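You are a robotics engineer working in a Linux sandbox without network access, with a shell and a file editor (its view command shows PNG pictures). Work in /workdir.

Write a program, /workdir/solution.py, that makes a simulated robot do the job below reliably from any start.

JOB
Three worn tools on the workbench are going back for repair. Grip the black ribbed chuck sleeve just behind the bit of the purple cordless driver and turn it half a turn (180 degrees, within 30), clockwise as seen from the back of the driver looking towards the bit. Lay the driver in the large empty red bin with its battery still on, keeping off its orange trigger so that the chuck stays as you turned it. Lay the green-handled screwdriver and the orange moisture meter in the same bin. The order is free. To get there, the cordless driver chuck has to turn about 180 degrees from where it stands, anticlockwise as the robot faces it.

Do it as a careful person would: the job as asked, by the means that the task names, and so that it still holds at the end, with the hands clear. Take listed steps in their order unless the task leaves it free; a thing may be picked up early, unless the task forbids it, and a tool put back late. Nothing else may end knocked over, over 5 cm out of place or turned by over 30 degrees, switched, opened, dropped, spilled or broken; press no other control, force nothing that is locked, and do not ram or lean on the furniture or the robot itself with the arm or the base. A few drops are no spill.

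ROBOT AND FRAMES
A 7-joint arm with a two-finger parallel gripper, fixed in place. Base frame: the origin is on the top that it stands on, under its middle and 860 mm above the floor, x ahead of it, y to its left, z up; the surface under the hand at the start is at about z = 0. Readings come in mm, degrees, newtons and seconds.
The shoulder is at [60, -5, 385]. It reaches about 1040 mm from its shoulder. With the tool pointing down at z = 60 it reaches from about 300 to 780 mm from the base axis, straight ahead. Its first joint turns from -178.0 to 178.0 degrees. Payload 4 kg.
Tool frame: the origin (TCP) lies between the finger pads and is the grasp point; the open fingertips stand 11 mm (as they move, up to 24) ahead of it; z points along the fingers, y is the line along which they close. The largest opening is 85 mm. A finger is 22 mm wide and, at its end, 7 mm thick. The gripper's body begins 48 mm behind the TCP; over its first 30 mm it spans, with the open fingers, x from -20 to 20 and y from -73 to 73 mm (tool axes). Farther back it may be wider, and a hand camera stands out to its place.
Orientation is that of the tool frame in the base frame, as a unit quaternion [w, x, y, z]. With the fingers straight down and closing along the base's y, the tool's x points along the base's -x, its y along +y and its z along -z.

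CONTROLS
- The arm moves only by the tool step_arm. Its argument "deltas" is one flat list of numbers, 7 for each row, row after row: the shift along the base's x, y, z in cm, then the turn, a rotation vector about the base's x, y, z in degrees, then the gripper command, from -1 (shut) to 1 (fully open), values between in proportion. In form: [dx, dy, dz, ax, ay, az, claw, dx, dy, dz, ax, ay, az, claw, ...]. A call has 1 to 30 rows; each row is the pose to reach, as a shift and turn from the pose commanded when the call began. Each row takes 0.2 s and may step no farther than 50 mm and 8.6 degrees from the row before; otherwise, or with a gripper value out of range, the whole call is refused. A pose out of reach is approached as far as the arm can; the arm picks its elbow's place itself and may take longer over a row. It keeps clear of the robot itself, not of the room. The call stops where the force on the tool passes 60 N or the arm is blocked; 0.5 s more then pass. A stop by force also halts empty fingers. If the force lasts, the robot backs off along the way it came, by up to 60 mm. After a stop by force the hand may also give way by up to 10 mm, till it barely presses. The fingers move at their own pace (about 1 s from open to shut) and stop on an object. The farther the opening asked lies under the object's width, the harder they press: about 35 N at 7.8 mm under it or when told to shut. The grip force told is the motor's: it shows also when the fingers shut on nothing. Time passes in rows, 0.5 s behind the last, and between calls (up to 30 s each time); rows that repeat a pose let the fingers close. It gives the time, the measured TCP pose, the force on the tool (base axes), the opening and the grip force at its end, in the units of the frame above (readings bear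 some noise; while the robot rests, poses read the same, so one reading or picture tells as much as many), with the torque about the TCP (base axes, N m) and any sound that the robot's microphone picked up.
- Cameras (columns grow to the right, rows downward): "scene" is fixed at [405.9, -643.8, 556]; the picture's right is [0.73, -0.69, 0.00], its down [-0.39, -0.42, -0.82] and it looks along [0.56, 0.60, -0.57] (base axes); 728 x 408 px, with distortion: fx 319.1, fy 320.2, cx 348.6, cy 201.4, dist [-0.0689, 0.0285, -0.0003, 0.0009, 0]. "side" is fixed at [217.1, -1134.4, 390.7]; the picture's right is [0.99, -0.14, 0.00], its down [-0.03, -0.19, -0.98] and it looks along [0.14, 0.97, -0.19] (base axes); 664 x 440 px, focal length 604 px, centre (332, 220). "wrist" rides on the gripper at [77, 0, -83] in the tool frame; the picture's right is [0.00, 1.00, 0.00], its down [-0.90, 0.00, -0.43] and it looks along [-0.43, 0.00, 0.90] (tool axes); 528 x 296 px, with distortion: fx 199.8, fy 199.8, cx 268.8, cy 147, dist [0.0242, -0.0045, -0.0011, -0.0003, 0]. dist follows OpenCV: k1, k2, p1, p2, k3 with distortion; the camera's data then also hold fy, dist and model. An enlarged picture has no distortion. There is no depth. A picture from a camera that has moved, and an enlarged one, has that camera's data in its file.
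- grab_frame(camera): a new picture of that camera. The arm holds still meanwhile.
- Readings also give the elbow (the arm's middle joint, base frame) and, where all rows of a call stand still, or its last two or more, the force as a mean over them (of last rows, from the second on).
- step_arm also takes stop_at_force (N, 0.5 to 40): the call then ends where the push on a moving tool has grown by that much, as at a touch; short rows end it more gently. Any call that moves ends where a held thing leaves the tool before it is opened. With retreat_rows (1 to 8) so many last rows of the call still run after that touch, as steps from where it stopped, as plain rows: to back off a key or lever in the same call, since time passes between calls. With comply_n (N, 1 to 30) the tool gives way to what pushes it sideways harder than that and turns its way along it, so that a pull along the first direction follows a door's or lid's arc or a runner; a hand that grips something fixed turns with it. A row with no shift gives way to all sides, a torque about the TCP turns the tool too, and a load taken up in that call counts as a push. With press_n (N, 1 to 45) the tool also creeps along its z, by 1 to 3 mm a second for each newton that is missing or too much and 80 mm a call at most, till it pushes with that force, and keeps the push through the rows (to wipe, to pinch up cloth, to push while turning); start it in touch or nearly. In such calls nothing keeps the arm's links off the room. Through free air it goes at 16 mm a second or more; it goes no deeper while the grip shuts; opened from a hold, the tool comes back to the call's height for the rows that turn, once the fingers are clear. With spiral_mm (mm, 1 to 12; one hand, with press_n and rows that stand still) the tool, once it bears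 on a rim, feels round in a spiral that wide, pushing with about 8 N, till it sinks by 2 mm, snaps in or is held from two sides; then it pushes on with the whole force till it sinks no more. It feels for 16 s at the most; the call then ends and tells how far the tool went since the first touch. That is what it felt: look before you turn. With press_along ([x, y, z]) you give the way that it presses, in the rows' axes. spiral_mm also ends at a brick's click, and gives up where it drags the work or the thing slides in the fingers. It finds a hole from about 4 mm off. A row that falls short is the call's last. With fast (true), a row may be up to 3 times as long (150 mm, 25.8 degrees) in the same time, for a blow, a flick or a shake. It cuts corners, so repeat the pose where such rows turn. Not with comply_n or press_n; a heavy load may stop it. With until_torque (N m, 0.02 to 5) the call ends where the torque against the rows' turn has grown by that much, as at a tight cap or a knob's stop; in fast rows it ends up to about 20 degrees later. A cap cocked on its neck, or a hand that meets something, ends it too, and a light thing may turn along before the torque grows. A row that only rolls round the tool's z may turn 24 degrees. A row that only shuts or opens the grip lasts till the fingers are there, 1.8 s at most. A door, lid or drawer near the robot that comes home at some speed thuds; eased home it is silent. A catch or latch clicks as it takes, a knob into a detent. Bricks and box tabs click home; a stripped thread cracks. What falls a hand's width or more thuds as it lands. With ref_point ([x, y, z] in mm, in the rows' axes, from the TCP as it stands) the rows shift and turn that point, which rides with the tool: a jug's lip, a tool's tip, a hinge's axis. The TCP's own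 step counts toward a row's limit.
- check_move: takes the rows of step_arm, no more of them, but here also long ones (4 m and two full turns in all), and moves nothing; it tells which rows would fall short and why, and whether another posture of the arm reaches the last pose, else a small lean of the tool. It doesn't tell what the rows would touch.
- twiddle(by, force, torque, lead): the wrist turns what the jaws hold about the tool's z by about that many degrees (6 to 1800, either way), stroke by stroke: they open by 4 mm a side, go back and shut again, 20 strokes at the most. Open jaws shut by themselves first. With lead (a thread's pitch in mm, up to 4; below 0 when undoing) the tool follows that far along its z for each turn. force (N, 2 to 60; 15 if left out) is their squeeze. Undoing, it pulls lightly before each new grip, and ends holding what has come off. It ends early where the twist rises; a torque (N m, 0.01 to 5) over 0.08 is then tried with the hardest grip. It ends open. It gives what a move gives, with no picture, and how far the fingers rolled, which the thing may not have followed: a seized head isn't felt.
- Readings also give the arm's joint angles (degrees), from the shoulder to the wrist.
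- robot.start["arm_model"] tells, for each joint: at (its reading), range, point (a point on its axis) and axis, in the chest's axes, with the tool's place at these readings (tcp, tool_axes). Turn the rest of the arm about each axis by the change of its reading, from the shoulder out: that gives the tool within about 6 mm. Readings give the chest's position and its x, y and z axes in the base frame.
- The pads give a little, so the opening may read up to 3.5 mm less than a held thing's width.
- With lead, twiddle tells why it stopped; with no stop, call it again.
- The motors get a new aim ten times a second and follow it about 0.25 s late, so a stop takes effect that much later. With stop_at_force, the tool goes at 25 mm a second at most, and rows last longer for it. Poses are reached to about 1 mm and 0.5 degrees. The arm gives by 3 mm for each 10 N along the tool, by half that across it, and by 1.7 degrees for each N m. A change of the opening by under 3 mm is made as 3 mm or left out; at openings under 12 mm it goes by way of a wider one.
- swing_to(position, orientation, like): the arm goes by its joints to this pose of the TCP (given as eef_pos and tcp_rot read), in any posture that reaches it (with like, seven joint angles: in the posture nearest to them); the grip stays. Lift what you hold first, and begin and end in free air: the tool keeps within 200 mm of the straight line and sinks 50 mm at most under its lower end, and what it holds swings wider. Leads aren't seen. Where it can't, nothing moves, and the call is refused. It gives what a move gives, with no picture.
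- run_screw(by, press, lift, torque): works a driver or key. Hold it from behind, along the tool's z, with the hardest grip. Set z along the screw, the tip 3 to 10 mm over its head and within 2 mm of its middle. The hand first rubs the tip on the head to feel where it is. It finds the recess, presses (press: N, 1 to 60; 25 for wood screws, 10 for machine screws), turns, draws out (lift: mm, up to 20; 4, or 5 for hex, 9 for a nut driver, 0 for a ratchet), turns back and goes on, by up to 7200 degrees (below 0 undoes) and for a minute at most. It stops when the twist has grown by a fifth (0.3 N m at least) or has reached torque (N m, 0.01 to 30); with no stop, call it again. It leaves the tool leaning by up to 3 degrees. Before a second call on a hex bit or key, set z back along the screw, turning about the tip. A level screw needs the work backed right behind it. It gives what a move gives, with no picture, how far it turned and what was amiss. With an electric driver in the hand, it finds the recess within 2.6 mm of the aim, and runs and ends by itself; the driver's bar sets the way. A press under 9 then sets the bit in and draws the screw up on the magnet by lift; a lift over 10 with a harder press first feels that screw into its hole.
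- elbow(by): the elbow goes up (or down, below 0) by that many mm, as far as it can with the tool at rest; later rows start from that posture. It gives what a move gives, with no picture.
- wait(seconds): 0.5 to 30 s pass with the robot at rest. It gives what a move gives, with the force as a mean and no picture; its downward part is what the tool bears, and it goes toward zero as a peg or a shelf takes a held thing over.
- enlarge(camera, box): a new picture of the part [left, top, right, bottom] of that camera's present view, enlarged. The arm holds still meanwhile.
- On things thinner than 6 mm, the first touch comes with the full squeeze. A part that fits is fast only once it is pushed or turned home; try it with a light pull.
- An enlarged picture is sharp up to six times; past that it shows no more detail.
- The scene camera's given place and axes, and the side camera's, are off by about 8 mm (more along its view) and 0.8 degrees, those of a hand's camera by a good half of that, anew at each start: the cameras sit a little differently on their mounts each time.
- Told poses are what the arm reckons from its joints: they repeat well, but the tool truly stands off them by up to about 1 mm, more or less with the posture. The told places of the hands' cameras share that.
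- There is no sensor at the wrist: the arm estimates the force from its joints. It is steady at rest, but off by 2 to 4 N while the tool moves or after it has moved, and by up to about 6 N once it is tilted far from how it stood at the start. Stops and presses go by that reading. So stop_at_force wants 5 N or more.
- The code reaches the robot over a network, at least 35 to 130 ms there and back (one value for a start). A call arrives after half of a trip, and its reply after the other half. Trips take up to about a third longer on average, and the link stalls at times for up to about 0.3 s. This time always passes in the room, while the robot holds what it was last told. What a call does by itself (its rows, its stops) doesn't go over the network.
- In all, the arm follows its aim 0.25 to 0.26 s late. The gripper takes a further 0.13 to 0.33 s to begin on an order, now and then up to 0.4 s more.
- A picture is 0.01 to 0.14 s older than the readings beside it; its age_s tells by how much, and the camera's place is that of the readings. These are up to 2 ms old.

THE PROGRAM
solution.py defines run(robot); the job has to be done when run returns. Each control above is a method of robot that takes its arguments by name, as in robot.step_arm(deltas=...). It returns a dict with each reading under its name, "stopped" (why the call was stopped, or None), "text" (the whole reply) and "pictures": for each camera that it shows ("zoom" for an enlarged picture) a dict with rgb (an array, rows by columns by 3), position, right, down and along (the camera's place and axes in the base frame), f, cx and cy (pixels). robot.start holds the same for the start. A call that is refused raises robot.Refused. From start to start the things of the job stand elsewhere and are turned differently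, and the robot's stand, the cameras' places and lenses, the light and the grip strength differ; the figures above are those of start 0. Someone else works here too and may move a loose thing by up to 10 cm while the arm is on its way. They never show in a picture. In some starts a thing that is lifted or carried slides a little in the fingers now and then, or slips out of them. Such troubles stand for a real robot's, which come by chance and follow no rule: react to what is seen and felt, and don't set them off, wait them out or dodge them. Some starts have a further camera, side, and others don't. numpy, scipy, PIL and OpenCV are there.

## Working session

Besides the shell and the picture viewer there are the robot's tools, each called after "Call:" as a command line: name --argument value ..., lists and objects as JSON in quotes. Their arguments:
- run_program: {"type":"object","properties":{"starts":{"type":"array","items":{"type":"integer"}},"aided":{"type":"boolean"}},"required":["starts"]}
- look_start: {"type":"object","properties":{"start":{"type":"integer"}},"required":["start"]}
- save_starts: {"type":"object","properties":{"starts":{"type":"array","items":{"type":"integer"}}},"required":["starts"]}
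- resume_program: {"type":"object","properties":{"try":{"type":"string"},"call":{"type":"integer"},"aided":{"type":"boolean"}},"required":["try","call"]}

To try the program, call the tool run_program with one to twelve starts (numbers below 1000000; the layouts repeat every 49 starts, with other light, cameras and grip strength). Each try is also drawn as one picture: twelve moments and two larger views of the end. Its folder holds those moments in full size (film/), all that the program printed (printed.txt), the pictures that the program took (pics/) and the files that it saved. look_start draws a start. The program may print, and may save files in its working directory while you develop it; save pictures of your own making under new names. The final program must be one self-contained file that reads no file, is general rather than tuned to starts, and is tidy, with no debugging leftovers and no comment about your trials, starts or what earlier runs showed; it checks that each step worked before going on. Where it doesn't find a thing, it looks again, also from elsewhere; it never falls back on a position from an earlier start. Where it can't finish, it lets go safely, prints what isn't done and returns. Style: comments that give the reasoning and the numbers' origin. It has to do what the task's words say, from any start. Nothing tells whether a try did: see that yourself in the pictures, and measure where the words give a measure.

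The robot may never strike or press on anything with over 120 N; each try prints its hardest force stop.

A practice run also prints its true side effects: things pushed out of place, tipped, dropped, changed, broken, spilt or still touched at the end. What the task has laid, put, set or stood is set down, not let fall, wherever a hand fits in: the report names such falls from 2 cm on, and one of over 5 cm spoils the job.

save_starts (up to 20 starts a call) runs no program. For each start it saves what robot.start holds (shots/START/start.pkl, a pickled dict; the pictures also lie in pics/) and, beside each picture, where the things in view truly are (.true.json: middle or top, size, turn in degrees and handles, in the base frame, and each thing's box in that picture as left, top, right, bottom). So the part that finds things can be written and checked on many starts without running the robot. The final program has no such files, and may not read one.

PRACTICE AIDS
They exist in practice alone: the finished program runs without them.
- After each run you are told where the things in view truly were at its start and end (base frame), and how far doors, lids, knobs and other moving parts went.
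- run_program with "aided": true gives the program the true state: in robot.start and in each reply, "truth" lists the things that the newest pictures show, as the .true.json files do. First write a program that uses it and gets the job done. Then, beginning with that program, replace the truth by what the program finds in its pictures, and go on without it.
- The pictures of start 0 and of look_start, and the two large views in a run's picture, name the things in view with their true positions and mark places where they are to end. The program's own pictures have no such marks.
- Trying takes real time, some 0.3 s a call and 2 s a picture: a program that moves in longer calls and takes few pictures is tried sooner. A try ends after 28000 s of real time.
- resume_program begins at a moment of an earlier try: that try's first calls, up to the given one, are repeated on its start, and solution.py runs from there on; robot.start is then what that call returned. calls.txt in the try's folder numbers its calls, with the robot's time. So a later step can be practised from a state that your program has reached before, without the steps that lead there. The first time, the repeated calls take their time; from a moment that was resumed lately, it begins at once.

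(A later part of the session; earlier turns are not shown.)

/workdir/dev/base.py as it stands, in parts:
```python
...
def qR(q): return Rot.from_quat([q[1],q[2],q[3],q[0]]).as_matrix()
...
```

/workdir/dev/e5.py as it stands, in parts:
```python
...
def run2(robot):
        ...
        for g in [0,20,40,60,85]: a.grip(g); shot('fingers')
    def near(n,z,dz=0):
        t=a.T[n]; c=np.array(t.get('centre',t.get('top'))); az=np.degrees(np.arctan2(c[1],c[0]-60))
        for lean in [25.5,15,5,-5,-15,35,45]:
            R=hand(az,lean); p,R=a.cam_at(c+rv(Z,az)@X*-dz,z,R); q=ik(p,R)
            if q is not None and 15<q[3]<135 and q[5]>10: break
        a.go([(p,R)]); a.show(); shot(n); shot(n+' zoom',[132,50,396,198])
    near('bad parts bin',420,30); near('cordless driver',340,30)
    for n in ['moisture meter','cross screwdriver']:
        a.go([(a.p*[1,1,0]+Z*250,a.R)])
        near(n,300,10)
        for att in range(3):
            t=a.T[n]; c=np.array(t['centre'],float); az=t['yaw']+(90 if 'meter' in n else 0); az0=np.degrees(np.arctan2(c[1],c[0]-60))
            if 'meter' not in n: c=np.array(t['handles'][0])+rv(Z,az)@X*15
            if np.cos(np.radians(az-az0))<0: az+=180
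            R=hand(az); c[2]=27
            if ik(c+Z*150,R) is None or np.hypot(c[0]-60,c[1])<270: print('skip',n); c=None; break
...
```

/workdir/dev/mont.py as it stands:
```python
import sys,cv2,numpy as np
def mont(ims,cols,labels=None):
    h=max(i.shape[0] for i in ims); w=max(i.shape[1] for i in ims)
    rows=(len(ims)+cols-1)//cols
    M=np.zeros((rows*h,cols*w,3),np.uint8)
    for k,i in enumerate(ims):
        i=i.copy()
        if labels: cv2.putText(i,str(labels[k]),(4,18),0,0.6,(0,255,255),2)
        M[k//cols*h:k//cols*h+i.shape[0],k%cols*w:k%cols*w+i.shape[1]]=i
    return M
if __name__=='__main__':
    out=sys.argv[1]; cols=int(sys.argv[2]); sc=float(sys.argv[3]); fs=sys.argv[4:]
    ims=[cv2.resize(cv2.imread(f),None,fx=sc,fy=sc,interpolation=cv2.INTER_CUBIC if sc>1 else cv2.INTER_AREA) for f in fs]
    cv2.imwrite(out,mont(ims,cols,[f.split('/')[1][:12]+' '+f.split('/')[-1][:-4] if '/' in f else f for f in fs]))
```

```bash
cd /workdir; for s in 7 9 10 24 33 37; do echo "== $s"; grep -v '^like\|^swing\|^ t ' runs/009_start$s/log.txt | grep -v '^joint\|^chest\|^elbow\|^tcp\|^moment\|^grasp\|^finger\|^wrist\|^eef'| sed 's/ M \[.*gap/ gap/; s/ q \[.*//; s/ p \[[^]]*\]//; s/\] \[[^]]*\] F/] F/; s/\.0,/,/g; s/moisture //; s/cross //' | cut -c1-110 | awk '/^carry/{printf "%s ",$0; next} {print}' | grep -v '^[0-9][0-9]* \[' | cut -c1-150; done; grep -h -B1 MOVED runs/009*/log.txt
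```

```text
== 7
down t 77.2 err [ 0.4 -0.2  0.2] F [0.3, -1.3, 1.0] gap 76.2 0.0
shut t 79.4 err [ 0.3 -0.3  0.5] F [0.2, -1.2, 1.8] gap 56.1 36.8
meter [568, 185, 14.0] -20.0 0
lift t 81.2 err [0.4 0.  0.2] F [0.1, -0.4, -2.2] gap 56.1 36.8
carry t 83.9 err [ 0.1 -0.3 -0. ] F [0.7, -1.3, -2.2] gap 56.1 37.1 meter [569, 185, 114.0] -20.0 0
carry t 86.1 err [ 0.2  0.2 -0. ] F [0.3, 0.7, -1.0] gap 56.1 37.4 meter [540, 175, 144.0] -20.0 0
carry t 88.3 err [ 0.1 -0.4 -0. ] F [0.7, -0.7, -1.0] gap 56.1 37.2 meter [568, 185, 114.0] -20.0 0
carry t 91.1 err [-0.4 -0.6  0.5] F [0, -0.5, -1.6] gap 56.1 37.0 meter [568, 184, 44.0] -20.0 0
put t 93.5 err [ 0.  -0.1  0. ] F [2.3, 0.8, -1.5] gap 56.1 37.6
down t 112.0 err [-0.3  0.   0.2] F [0.4, 0.4, 0.7] gap 55.1 0.0
shut t 114.0 err [-0.1  0.1  0.5] F [0.5, 0.9, 1.3] gap 33.3 38.2
screwdriver [355, 13, 15.0] 160.0 0
lift t 115.8 err [-0.4 -0.4 -0.1] F [-0.5, 0.4, -1.5] gap 33.3 37.7
STOP stopped in row 5: the held thing left the tool; the commanded pose is now the measured one time: 117.1
stopped in row 5: the held thing left the tool; the commanded pose is now the measured one
carry t 117.1 err [0. 0. 0.] F [0.9, -0.5, -1.0] gap 0.0 22.3 screwdriver [364, 6, 15.0] 164.0 0
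carry t 119.7 err [ 0.5 -0.4 -0.4] F [1.1, -0.1, -0.7] gap 0.0 30.0 screwdriver [364, 6, 15.0] 164.0 0
carry t 121.9 err [-0.3 -0.2  0. ] F [1.2, -0.6, 0.2] gap 0.0 30.3 screwdriver [364, 6, 15.0] 164.0 0
carry t 124.5 err [-0.  -0.2 -0.2] F [-0.4, -0.1, -0.8] gap 0.0 30.6 screwdriver [364, 6, 15.0] 164.0 0
STOP stopped in row 8: the force on the tool passed its limit at 64 N (the readings are from after the stop); 
mean force: [-11.23, -0.89, 59.12]
stops so far: 1, the hardest at 64 N
stopped in row 8: the force on the tool passed its limit at 64 N (the readings are from after the stop); the c
put t 126.6 err [0. 0. 0.] F [-0.2, -0.4, 2.8] gap 0.0 27.7
== 9
skip meter
down t 43.9 err [-0.5  0.1  0.1] F [0.2, 1.8, 1.7] gap 55.2 0.0
shut t 45.9 err [-0.6  0.1  0.2] F [0.4, 2.2, 2.2] gap 33.3 28.7
screwdriver [14, -508, 15.0] -150.0 0
lift t 47.8 err [-0.6  0.6  0.3] F [1.2, 2.1, -1.6] gap 33.3 29.3
carry t 50.4 err [-0.2 -0.3  0. ] F [0.7, 0.4, 0.9] gap 33.3 29.0 screwdriver [15, -509, 114.0] -150.0 1
carry t 52.6 err [-0.3  0.  -0.5] F [1.4, 1.8, -2.4] gap 33.3 28.5 screwdriver [17, -478, 144.0] -150.0 1
carry t 54.9 err [-0.4 -0.2 -0.2] F [0.8, 0.8, 0.6] gap 33.3 28.8 screwdriver [14, -509, 115.0] -150.0 0
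carry t 57.6 err [-0.1 -0.2 -0.3] F [0.9, 0.3, -1.1] gap 33.3 29.3 screwdriver [14, -508, 44.0] -150.0 1
put t 60.0 err [-0.3 -0.2  0.2] F [0.7, 1.8, -0.6] gap 33.3 28.7
== 10
STOP None time: 33.6
out of reach, approached as far as the arm can: row 23 (row 23: joint 6, 7 at its end (1 is at the shoulder); 
STOP None time: 34.5
out of reach, approached as far as the arm can: row 1 (row 1: joint 6, 7 at its end (1 is at the shoulder); sh
down t 80.0 err [ 0.1 -0.2  0.3] F [0.9, -0.3, -1.1] gap 75.9 0.0
shut t 82.0 err [ 0.1 -0.2  0.6] F [0.2, -1.2, -0.9] gap 56.0 40.0
meter [441, 360, 14.0] 134.0 0
lift t 83.9 err [-0.2 -0.7 -0.1] F [-2.3, -3, -6.6] gap 56.0 39.6
carry t 86.5 err [0.4 0.4 1.4] F [-0.1, -1, -3.3] gap 56.0 39.6 meter [441, 361, 115.0] 134.0 0
carry t 88.9 err [-0.1 -0.5  0. ] F [0.1, 0.7, -2.6] gap 56.0 40.2 meter [419, 339, 144.0] 134.0 0
carry t 91.2 err [ 0.7 -0.5  0. ] F [0.1, -1.1, -4.4] gap 56.0 40.3 meter [441, 360, 114.0] 134.0 0
carry t 94.0 err [-0.1  0.1 -0.2] F [0.1, -0.4, -3.6] gap 56.0 39.6 meter [441, 360, 43.0] 134.0 0
put t 96.5 err [ 0.3 -0.8  0.3] F [0.1, -1.1, -3.2] gap 56.0 40.1
down t 117.3 err [0.7 0.1 0.1] F [-1, -1.1, 0.7] gap 55.3 0.1
shut t 119.7 err [0.8 0.  0.4] F [-0.8, -1.7, 1.2] gap 33.2 40.6
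screwdriver [327, -44, 15.0] 120.0 0
lift t 121.7 err [ 0.4 -0.2  0. ] F [0.6, -1.6, -2.2] gap 33.2 40.9
carry t 124.3 err [ 0.3 -0.5  0.1] F [-0.4, -1.1, -3.3] gap 33.2 41.1 screwdriver [327, -44, 115.0] 120.0 0
carry t 126.6 err [-0.1 -0.3  0.5] F [-0.4, 0.2, -4.0] gap 33.2 41.2 screwdriver [297, -39, 145.0] 120.0 0
carry t 129.0 err [ 0.4 -0.3  0.2] F [0.2, -0.9, -1.9] gap 33.2 40.5 screwdriver [327, -44, 115.0] 120.0 0
carry t 131.7 err [0.1 0.3 0.2] F [0.5, -0.1, -1.9] gap 33.2 40.5 screwdriver [327, -44, 45.0] 120.0 0
put t 134.3 err [ 0.6 -0.1  0.4] F [-0.4, 0.7, -1.8] gap 33.2 40.9
== 24
skip meter
skip screwdriver
== 33
down t 42.6 err [-0.2 -0.1  0.1] F [-0.4, 0.2, 1.8] gap 76.4 0.1
shut t 44.8 err [-0.2 -0.2  0.1] F [0.8, -1.3, 3.7] gap 56.2 37.9
meter [480, 399, 14.0] -133.0 0
lift t 46.6 err [-1.  -1.7 -1.1] F [-0.4, -3.6, -0.7] gap 56.2 38.0
carry t 49.2 err [ 0.3 -0.1  0.1] F [1.2, -1.7, 0.6] gap 56.2 37.9 meter [480, 399, 114.0] -133.0 0
carry t 51.5 err [-0.2  0.1 -0.4] F [1.5, 1.1, -1.4] gap 56.2 38.1 meter [458, 378, 144.0] -133.0 0
carry t 53.7 err [ 0.1 -0.6 -0.2] F [-0.2, -1.2, 0.0] gap 56.2 37.8 meter [480, 398, 114.0] -133.0 0
carry t 56.4 err [-0.1  0.   0. ] F [0.3, -0.9, 0.7] gap 56.2 38.0 meter [480, 399, 44.0] -133.0 0
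put t 58.9 err [-1.1  3.6  9.1] F [-5.8, 0.9, 14.7] gap 56.2 37.5
MOVED [442, 186, 15.0]
down t 88.0 err [-0.1  0.   0.3] F [-0.8, -0.2, 1.2] gap 55.4 0.2
shut t 90.0 err [-0.1  0.   0.3] F [-1.1, 0, 1.8] gap 33.1 39.0
screwdriver [495, 193, 15.0] -39.0 0
lift t 91.9 err [ 0.1 -0.7  0.1] F [0.3, 0, 1.5] gap 33.1 38.3
carry t 94.5 err [-0.2  0.   0. ] F [0.7, 0.4, 0.7] gap 33.1 39.1 screwdriver [495, 193, 115.0] -39.0 0
carry t 96.7 err [ 0.1 -0.3 -0.2] F [-0.2, -1.4, 0.1] gap 33.1 38.9 screwdriver [468, 181, 145.0] -39.0 0
carry t 99.0 err [ 0.2 -0.6 -0.2] F [0.4, 1.1, 1.9] gap 33.1 38.9 screwdriver [495, 193, 115.0] -39.0 0
carry t 101.7 err [-0.2 -0.6 -0.1] F [-0.8, 0.1, 0.5] gap 33.1 39.5 screwdriver [495, 193, 45.0] -39.0 0
put t 104.1 err [ 0.  -0.6  0.5] F [1.4, 0.6, 2.5] gap 33.1 39.0
== 37
MOVED [521, 290, 14.0]
MOVED [526, 232, 14.0]
down t 52.2 err [ 0.4 -0.2  0.1] F [0.6, 0.7, 1.3] gap 76.3 0.1
shut t 54.2 err [0.4 0.  0.5] F [1.1, 0, 4.0] gap 56.1 40.2
meter [528, 219, 14.0] 144.0 0
lift t 56.1 err [ 0.  -0.3  0. ] F [1.5, 0.2, -1.7] gap 56.1 39.9
carry t 58.6 err [-0.3  0.2  0.3] F [1.5, -0.3, -2.8] gap 56.1 39.6 meter [528, 219, 114.0] 144.0 0
carry t 60.9 err [ 0.2  0.3 -0.4] F [2.7, -0.3, -2.3] gap 56.1 40.1 meter [501, 207, 143.0] 144.0 0
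carry t 63.1 err [ 0.1 -0.2 -0.3] F [1.3, -0.6, -1.5] gap 56.1 39.6 meter [528, 219, 113.0] 144.0 0
carry t 65.8 err [-0.2  0.5 -0.1] F [0.4, -0.7, -0.6] gap 56.1 39.8 meter [528, 220, 43.0] 144.0 0
put t 68.2 err [ 0.1  0.  -0.1] F [0.3, 0.2, -1.8] gap 56.1 40.1
down t 87.2 err [-0.  -0.2 -0.5] F [1.1, -1, 1.2] gap 55.2 0.0
shut t 89.3 err [-0.   0.  -0.2] F [1.3, -1.2, 1.5] gap 33.2 41.0
screwdriver [355, -58, 15.0] -167.0 0
lift t 91.2 err [ 0.1  0.3 -0.1] F [1.2, 0, -2.1] gap 33.2 40.5
carry t 93.8 err [-0.3 -0.3  0. ] F [2, -0.4, -1.9] gap 33.2 40.4 screwdriver [354, -58, 115.0] -167.0 0
carry t 96.0 err [-0.2 -0.1 -0.4] F [0.7, -0.4, -2.2] gap 33.2 40.9 screwdriver [325, -53, 145.0] -167.0 0
carry t 98.2 err [-0.1  0.1 -0.1] F [-0.3, 0.1, -0.5] gap 33.2 40.4 screwdriver [355, -58, 115.0] -167.0 0
carry t 100.9 err [ 0.4 -0.1  0. ] F [0.4, -0.2, 0.5] gap 33.2 40.9 screwdriver [355, -59, 45.0] -167.0 0
put t 103.3 err [ 0.1  0.5 -0.3] F [1.1, 0.1, 0.5] gap 33.2 40.6
65 [495.0, 193.0, 15.0] -39.0
MOVED [442.0, 186.0, 15.0]
--
65 [526.0, 232.0, 14.0] 144.0
MOVED [521.0, 290.0, 14.0]
150 [528.0, 220.0, 14.0] 144.0
MOVED [526.0, 232.0, 14.0]
```

```bash
cd /workdir; cat > dev/v1.py <<'E'
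exec(open('dev/base.py').read())
from mont import mont
D=pickle.load(open('runs/009_start7/data.pkl','rb'))
def proj(P,X):
    d=np.atleast_2d(X)-P['position']; z=d@P['along']
    return np.c_[P['cx']+P['f']*(d@P['right'])/z,P['cy']+P.get('fy',P['f'])*(d@P['down'])/z]
ims=[]
for d in D:
    if d['tag']=='hand':
        P=d['pic']; im=P['rgb'][:,:,::-1].copy(); R=qR(d['rot'])
        sc=640/im.shape[1]; im=cv2.resize(im,None,fx=sc,fy=sc,interpolation=cv2.INTER_CUBIC)
        v=R.T@P['along']; ax=0 if abs(v[1])>abs(v[0]) else 1
        for z in range(-200,21,20):
            for x in range(-120,121,20):
                p=np.zeros(3);p[2]=z;p[ax]=x
                u=proj(P,R@p+d['eef'])[0]*sc; cv2.circle(im,tuple(int(k) for k in u),2 if (x%100==0 and z%100==0) else 1,(0,0,255) if x==0 or z==0 else (0,255,255),-1)
        ims.append(im)
cv2.imwrite('dev/m1.png',mont(ims,3))
E
PYTHONPATH=dev python3 dev/v1.py
```

```text
Traceback (most recent call last):
  File "/workdir/dev/v1.py", line 1, in <module>
    exec(open('dev/base.py').read())
    ~~~~^^^^^^^^^^^^^^^^^^^^^^^^^^^^
  File "<string>", line 1, in <module>
ModuleNotFoundError: No module named 'cv2'
```

View /workdir/dev/m1.png

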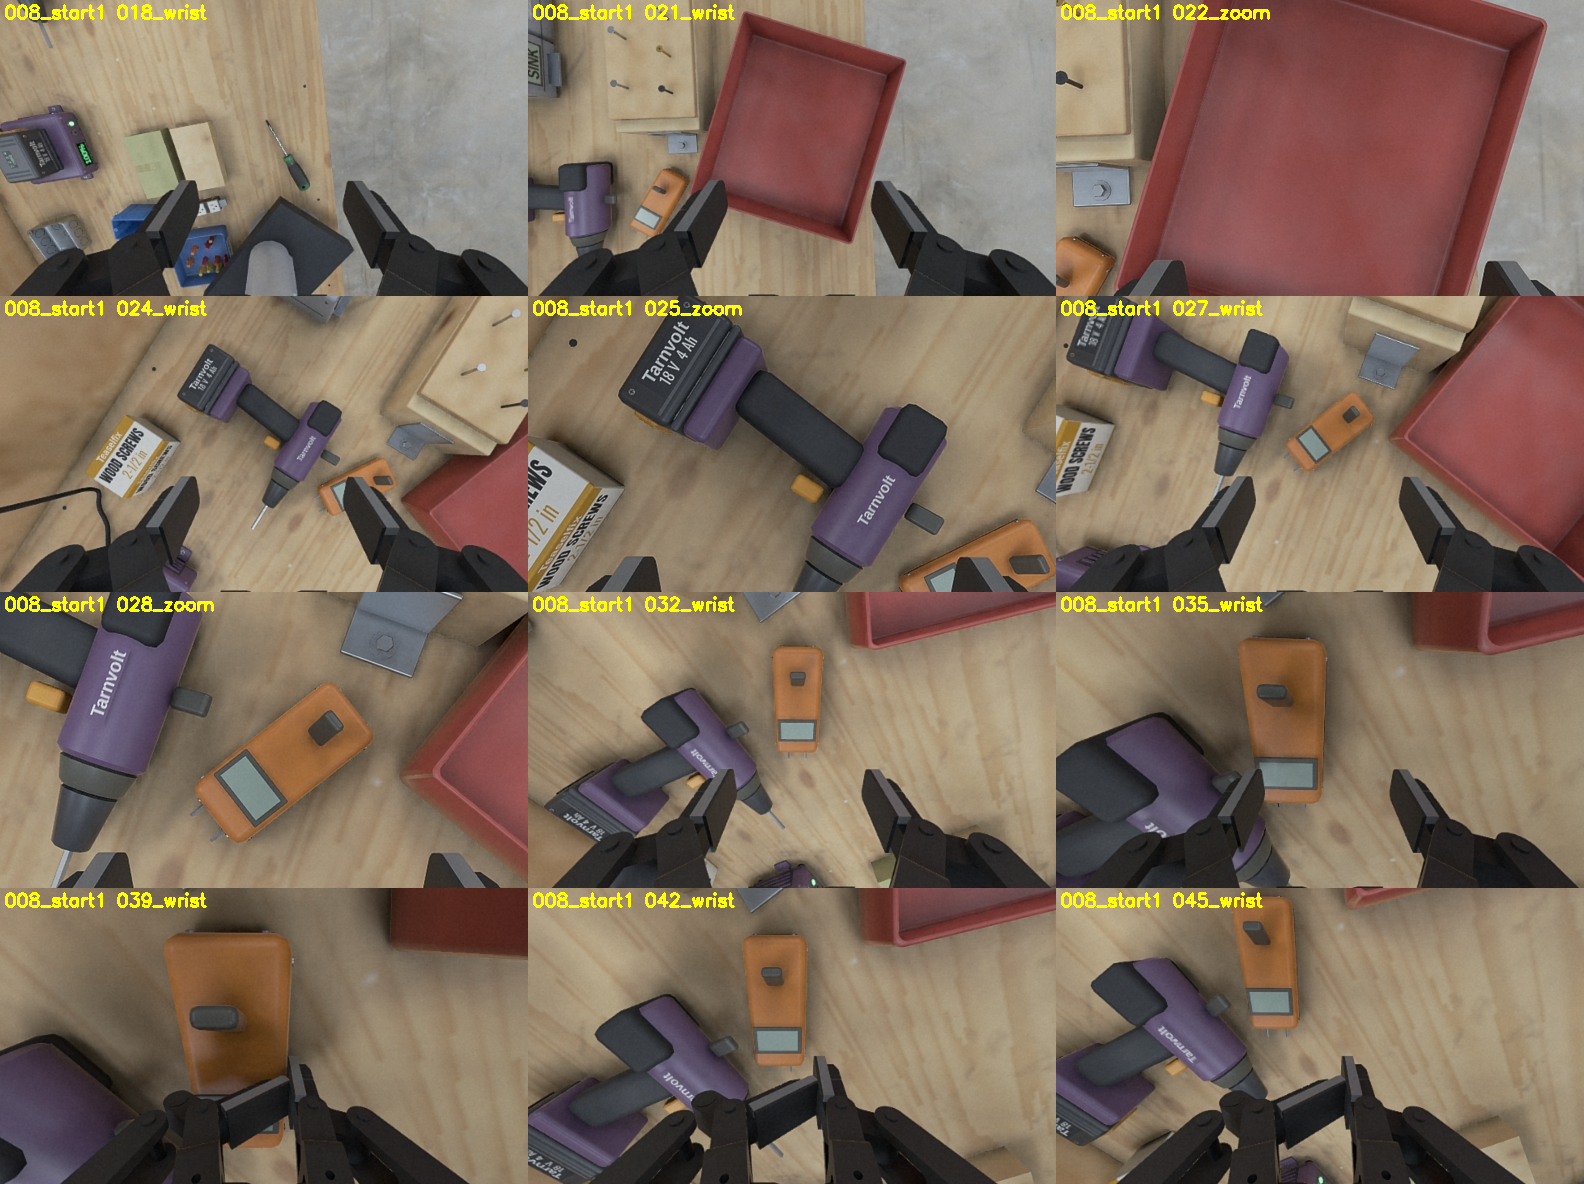

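```bash
cd /workdir && ls && ls dev runs && cat dev/base.py dev/tq.py dev/e2.py dev/lay.py dev/v1.py
```

```text
dev
pics
runs
shots
solution.py
start0
dev:
base.py
e1.py
e2.py
e3.py
e4.py
e5.py
k1.py
lay.py
m1.png
m2.png
mont.py
tq.py
v1.py

runs:
002_start1
004_start0
005_start2
006_start2
007_start36
008_start1
008_start10
008_start24
008_start33
008_start35
008_start37
008_start7
008_start9
009_start10
009_start24
009_start33
009_start37
009_start7
009_start9
import numpy as np, cv2, os, sys, pickle, time
from scipy.spatial.transform import Rotation as Rot
np.set_printoptions(precision=2,suppress=True,linewidth=200)
def qR(q): return Rot.from_quat([q[1],q[2],q[3],q[0]]).as_matrix()
def Rq(R):
    q=Rot.from_matrix(R).as_quat(); return [float(q[3]),float(q[0]),float(q[1]),float(q[2])]
def rv(a,deg): a=np.array(a,float); return Rot.from_rotvec(a/np.linalg.norm(a)*np.radians(deg)).as_matrix()
X,Y,Z=np.eye(3)
def hand(az,lean=0,roll=0):
    # tool x (camera side) toward azimuth az; lean>0: wrist leans away from the camera side
    return rv(Z,az)@rv(X,roll)@rv(Y,-lean)@np.diag([1.,-1,-1])
S=np.array([60,0,385.]); LA,LB,LC=420.8,314.4,309.5
def ik(p,R,sw=0):
    W=p-LC*R[:,2]; v=W-S; d=np.linalg.norm(v)
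    if d>LA+LB-1: return None
    u=v/d; q4=np.pi-np.arccos((LA**2+LB**2-d*d)/(2*LA*LB))
    al=(LA**2-LB**2+d*d)/(2*d); h=np.sqrt(LA**2-al**2)
    up=Z-u*u[2]; up/=np.linalg.norm(up); e=al*u+h*(rv(u,sw)@up)
    q1=np.arctan2(e[1],e[0]); q2=np.arccos(e[2]/LA)
    if e[:2]@v[:2]<0 and sw==0: q1=np.arctan2(v[1],v[0]); q2=-q2
    R2=rv(Z,np.degrees(q1))@rv(Y,np.degrees(q2)); f=R2.T@(v-e); q3=-np.arctan2(f[1],f[0])
    R4=R2@rv(Z,-np.degrees(q3))@rv(Y,np.degrees(q4)); M=R4.T@R@np.diag([-1.,-1,1])
    a,b,c=Rot.from_matrix(M).as_euler('ZYZ')
    return np.degrees([q1,q2,q3,q4,-a,b,-c])
class A:
    def __init__(s,robot):
        s.r=robot; s.last=robot.start; s.sync(); s.g=1.0; s.n=0
        s.T={}; s.upd(robot.start)
    def upd(s,r):
        for t in r.get('truth',[]): s.T[t['name']]=t
    def sync(s):
        s.p=np.array(s.last['eef_pos'],float); s.R=qR(s.last['tcp_rot'])
    def swing(s,p,R,sw=0):
        q=ik(np.array(p,float),R,sw); print('like',q)
        s.last=s.r.swing_to(position=[float(v) for v in p],orientation=Rq(R),like=[float(v) for v in q]); s.p,s.R=np.array(p,float),R
        s.show('swing')
    def go(s,poses,g=None,mm=40,deg=7,hold=1,**kw):
        if g is not None: s.g=g
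        pts=[]; p0,R0=s.p,s.R
        for p,R in poses:
            p=np.array(p,float); w=Rot.from_matrix(R@R0.T).as_rotvec()
            n=max(1,int(np.ceil(max(np.linalg.norm(p-p0)/mm,np.degrees(np.linalg.norm(w))/deg))))
            for k in range(1,n+1): pts.append((p0+(p-p0)*k/n,Rot.from_rotvec(w*k/n).as_matrix()@R0))
            p0,R0=p,R
        pts+= [pts[-1]]*hold
        for i in range(0,len(pts),30):
            d=[]
            for p,R in pts[i:i+30]:
                d+=list((p-s.p)/10)+list(np.degrees(Rot.from_matrix(R@s.R.T).as_rotvec()))+[s.g]
            s.last=s.r.step_arm(deltas=[float(v) for v in d],**kw)
            if s.last['stopped'] or 'out of reach' in s.last['text']:
                print('STOP',s.last['stopped'],s.last['text']); s.sync(); return False
            s.p,s.R=pts[i:i+30][-1]
        return True
    def grip(s,mm):
        s.go([(s.p,s.R)],g=float(np.clip(mm/42.5-1,-1,1)),hold=3)
    def show(s,tag=''):
        L=s.last; print(tag,'t',L['time'],'p',L['eef_pos'],'err',np.round(np.array(L['eef_pos'])-s.p,1),np.degrees(Rot.from_matrix(qR(L['tcp_rot'])@s.R.T).as_rotvec()).round(1),'F',L['wrist_force'],'M',L['moment'],'gap',L['finger_gap'],L['grasp_force'],'q',L['joint angles'],{k:v for k,v in L.items() if k not in KNOWN})
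    def cam_at(s,target,dist,R):
        al=R@np.array([-0.43,0,0.903])
        return np.array(target)-al*dist-R@np.array([77,0,-83.]),R
    def pic(s,box=None):
        r=s.r.enlarge(camera='wrist',box=box) if box else s.r.grab_frame(camera='wrist'); s.upd(r); return r
KNOWN={'time','eef_pos','tcp_rot','wrist_force','moment','finger_gap','grasp_force','joint angles','elbow','chest position','chest axes','text','pictures','truth','stopped',"joints allow a turn about the tool's z of"}
exec(open('dev/base.py').read())
def frames(q):
    R=rv(Z,q[0]); ax2=R@Y; R=R@rv(Y,q[1]); e=S+R@Z*LA; u1=R@Z
    R=R@rv(Z,-q[2]); ax4=R@Y; R=R@rv(Y,q[3]); w=e+R@Z*LB; u2=R@Z
    R=R@rv(Z,-q[4]); ax6=R@Y; R=R@rv(Y,q[5]); u3=R@Z
    return e,w,w+u3*LC,u1,u2,u3,ax2,ax4,ax6
def tq(q,F):
    e,w,t,u1,u2,u3,ax2,ax4,ax6=frames(q)
    ms=[(1.1636,S+u1*99.6),(1.1636,S+u1*328),(0.93,e+u2*75.5),(0.678,e+u2*272),(0.678,w+u3*45.5),(0.5,w+u3*135),(1.0,w+u3*215),(F/9.81,t)]
    f=lambda o,ax,L: sum(np.cross(p-o,[0,0,-9.81*m])@ax for m,p in L)/1000
    return np.array([f(S,ax2,ms),f(S,u1,ms),f(e,ax4,ms[2:]),f(e,u2,ms[2:]),f(w,ax6,ms[4:])])
if __name__=='__main__':
  print(tq([23,81,-38.5,42,29.3,50.9,36.7],10.4),frames([23,81,-38.5,42,29.3,50.9,36.7])[2])
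  print(tq([15.3,53.2,31.8,70.7,-36.5,45.3,23.5],16))
  print(tq([14.8,66.3,33.1,65.1,-37.6,48.2,22.4],16))
  for z in [40,130]:
   for lean in [0,10,20,30,40]:
    for sw in [0,30,60,80]:
        out=[]
        for r in [560,600,640,680,720,760,800,840]:
            q=ik(np.array([60+r,0,z]),hand(0,lean),sw)
            out.append(np.nan if q is None else tq(q,16)[0])
        print(z,lean,sw,np.array(out).round(1))
def run(robot):
    a=A(robot)
    ch=a.T['cordless driver chuck']; c=np.array(ch['pivot']); u=np.array(ch['axis']); u/=np.linalg.norm(u)
    az=np.degrees(np.arctan2(-u[1],-u[0])); v=np.cross(u,Z)
    P=20
    R=hand(az,P); a.swing(c+Z*200+u*60,R); a.pic()
    a.go([(c+Z*90,R)]); a.show('hover'); a.pic(); a.pic([170,70,370,220])
    for s in [0,5,10,15]:
        R=hand(az,P); p=c+u*s-R[:,2]*8
        a.go([(p,R)],mm=10); a.show('at %d'%s); a.grip(0); a.show('  shut'); a.pic(); print(a.T['cordless driver chuck'],a.T['cordless driver']); a.grip(70)
    for k in range(3):
        def pose(r):
            R=hand(az,P,r); return c+u*5-R[:,2]*8,R
        a.grip(56); a.go([pose(r) for r in ([0,15,30] if k==0 else [-15,0,15,30])]); a.show('back'); a.grip(0); a.show(' shut')
        a.go([pose(r) for r in range(25,-31,-5)]); a.show(' turned'); a.pic();  print(a.T['cordless driver chuck'],a.T['cordless driver'])
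    a.grip(56); a.go([pose(-15),pose(0)]); a.grip(85); a.go([(c+Z*120,a.R)])
    h=np.array(a.T['cordless driver']['handles'][0]); R=hand(az+80,20)
    a.go([(h+Z*120,R)]); a.show('over handle'); a.pic(); a.go([(h+Z*5,R)],mm=15,hold=3); a.show('at handle');a.pic()
    a.grip(0); a.show('shut'); a.go([(a.p+Z*40,R)],mm=5,hold=4); a.show('lifted'); a.pic(); print(a.T['cordless driver'])
    a.last=robot.wait(seconds=3); a.show('wait');a.pic(); print(a.T['cordless driver'])
    a.go([(a.p-Z*40,R)],mm=5,hold=4); a.show('down'); a.grip(85); a.show('open'); a.go([(a.p+Z*100,R)]); a.pic(); print(a.T['cordless driver chuck'],a.T['cordless driver'])
import json,glob,pickle,os,numpy as np
def truth(s):
    T={}
    for f in glob.glob(f'shots/{s}/pics/*.true.json'):
        for t in json.load(open(f))['things']: T[t['name']]=t
    return T
if __name__=='__main__':
  names=set()
  for s in range(40):
    T=truth(s); st=pickle.load(open(f'shots/{s}/start.pkl','rb'))
    names|=set(T)
    def f(n):
        t=T.get(n)
        if not t: return '-'
        return str([int(v) for v in t.get('centre',t.get('top'))])+' y%d'%t.get('yaw',0)+(' t%d'%t['tilt'] if t.get('tilt') else '')
    c=T.get('cordless driver chuck',{})
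    print(s,'drv',f('cordless driver'),'ch',c.get('pivot'),c.get('axis'),c.get('now'),'| met',f('moisture meter'),'| sd',f('cross screwdriver'),'| bin',f('bad parts bin'),T.get('bad parts bin',{}).get('size'),[round(v) for v in st['eef_pos']],list(st['pictures'])[2:])
  print(names)
exec(open('dev/base.py').read())
from mont import mont
D=pickle.load(open('runs/009_start7/data.pkl','rb'))
def proj(P,X):
    d=np.atleast_2d(X)-P['position']; z=d@P['along']
    return np.c_[P['cx']+P['f']*(d@P['right'])/z,P['cy']+P.get('fy',P['f'])*(d@P['down'])/z]
ims=[]
for d in D:
    if d['tag']=='hand':
        P=d['pic']; im=P['rgb'][:,:,::-1].copy(); R=qR(d['rot'])
        sc=640/im.shape[1]; im=cv2.resize(im,None,fx=sc,fy=sc,interpolation=cv2.INTER_CUBIC)
        v=R.T@P['along']; ax=0 if abs(v[1])>abs(v[0]) else 1
        for z in range(-200,21,20):
            for x in range(-120,121,20):
                p=np.zeros(3);p[2]=z;p[ax]=x
                u=proj(P,R@p+d['eef'])[0]*sc; cv2.circle(im,tuple(int(k) for k in u),2 if (x%100==0 and z%100==0) else 1,(0,0,255) if x==0 or z==0 else (0,255,255),-1)
        ims.append(im)
cv2.imwrite('dev/m1.png',mont(ims,3))
```

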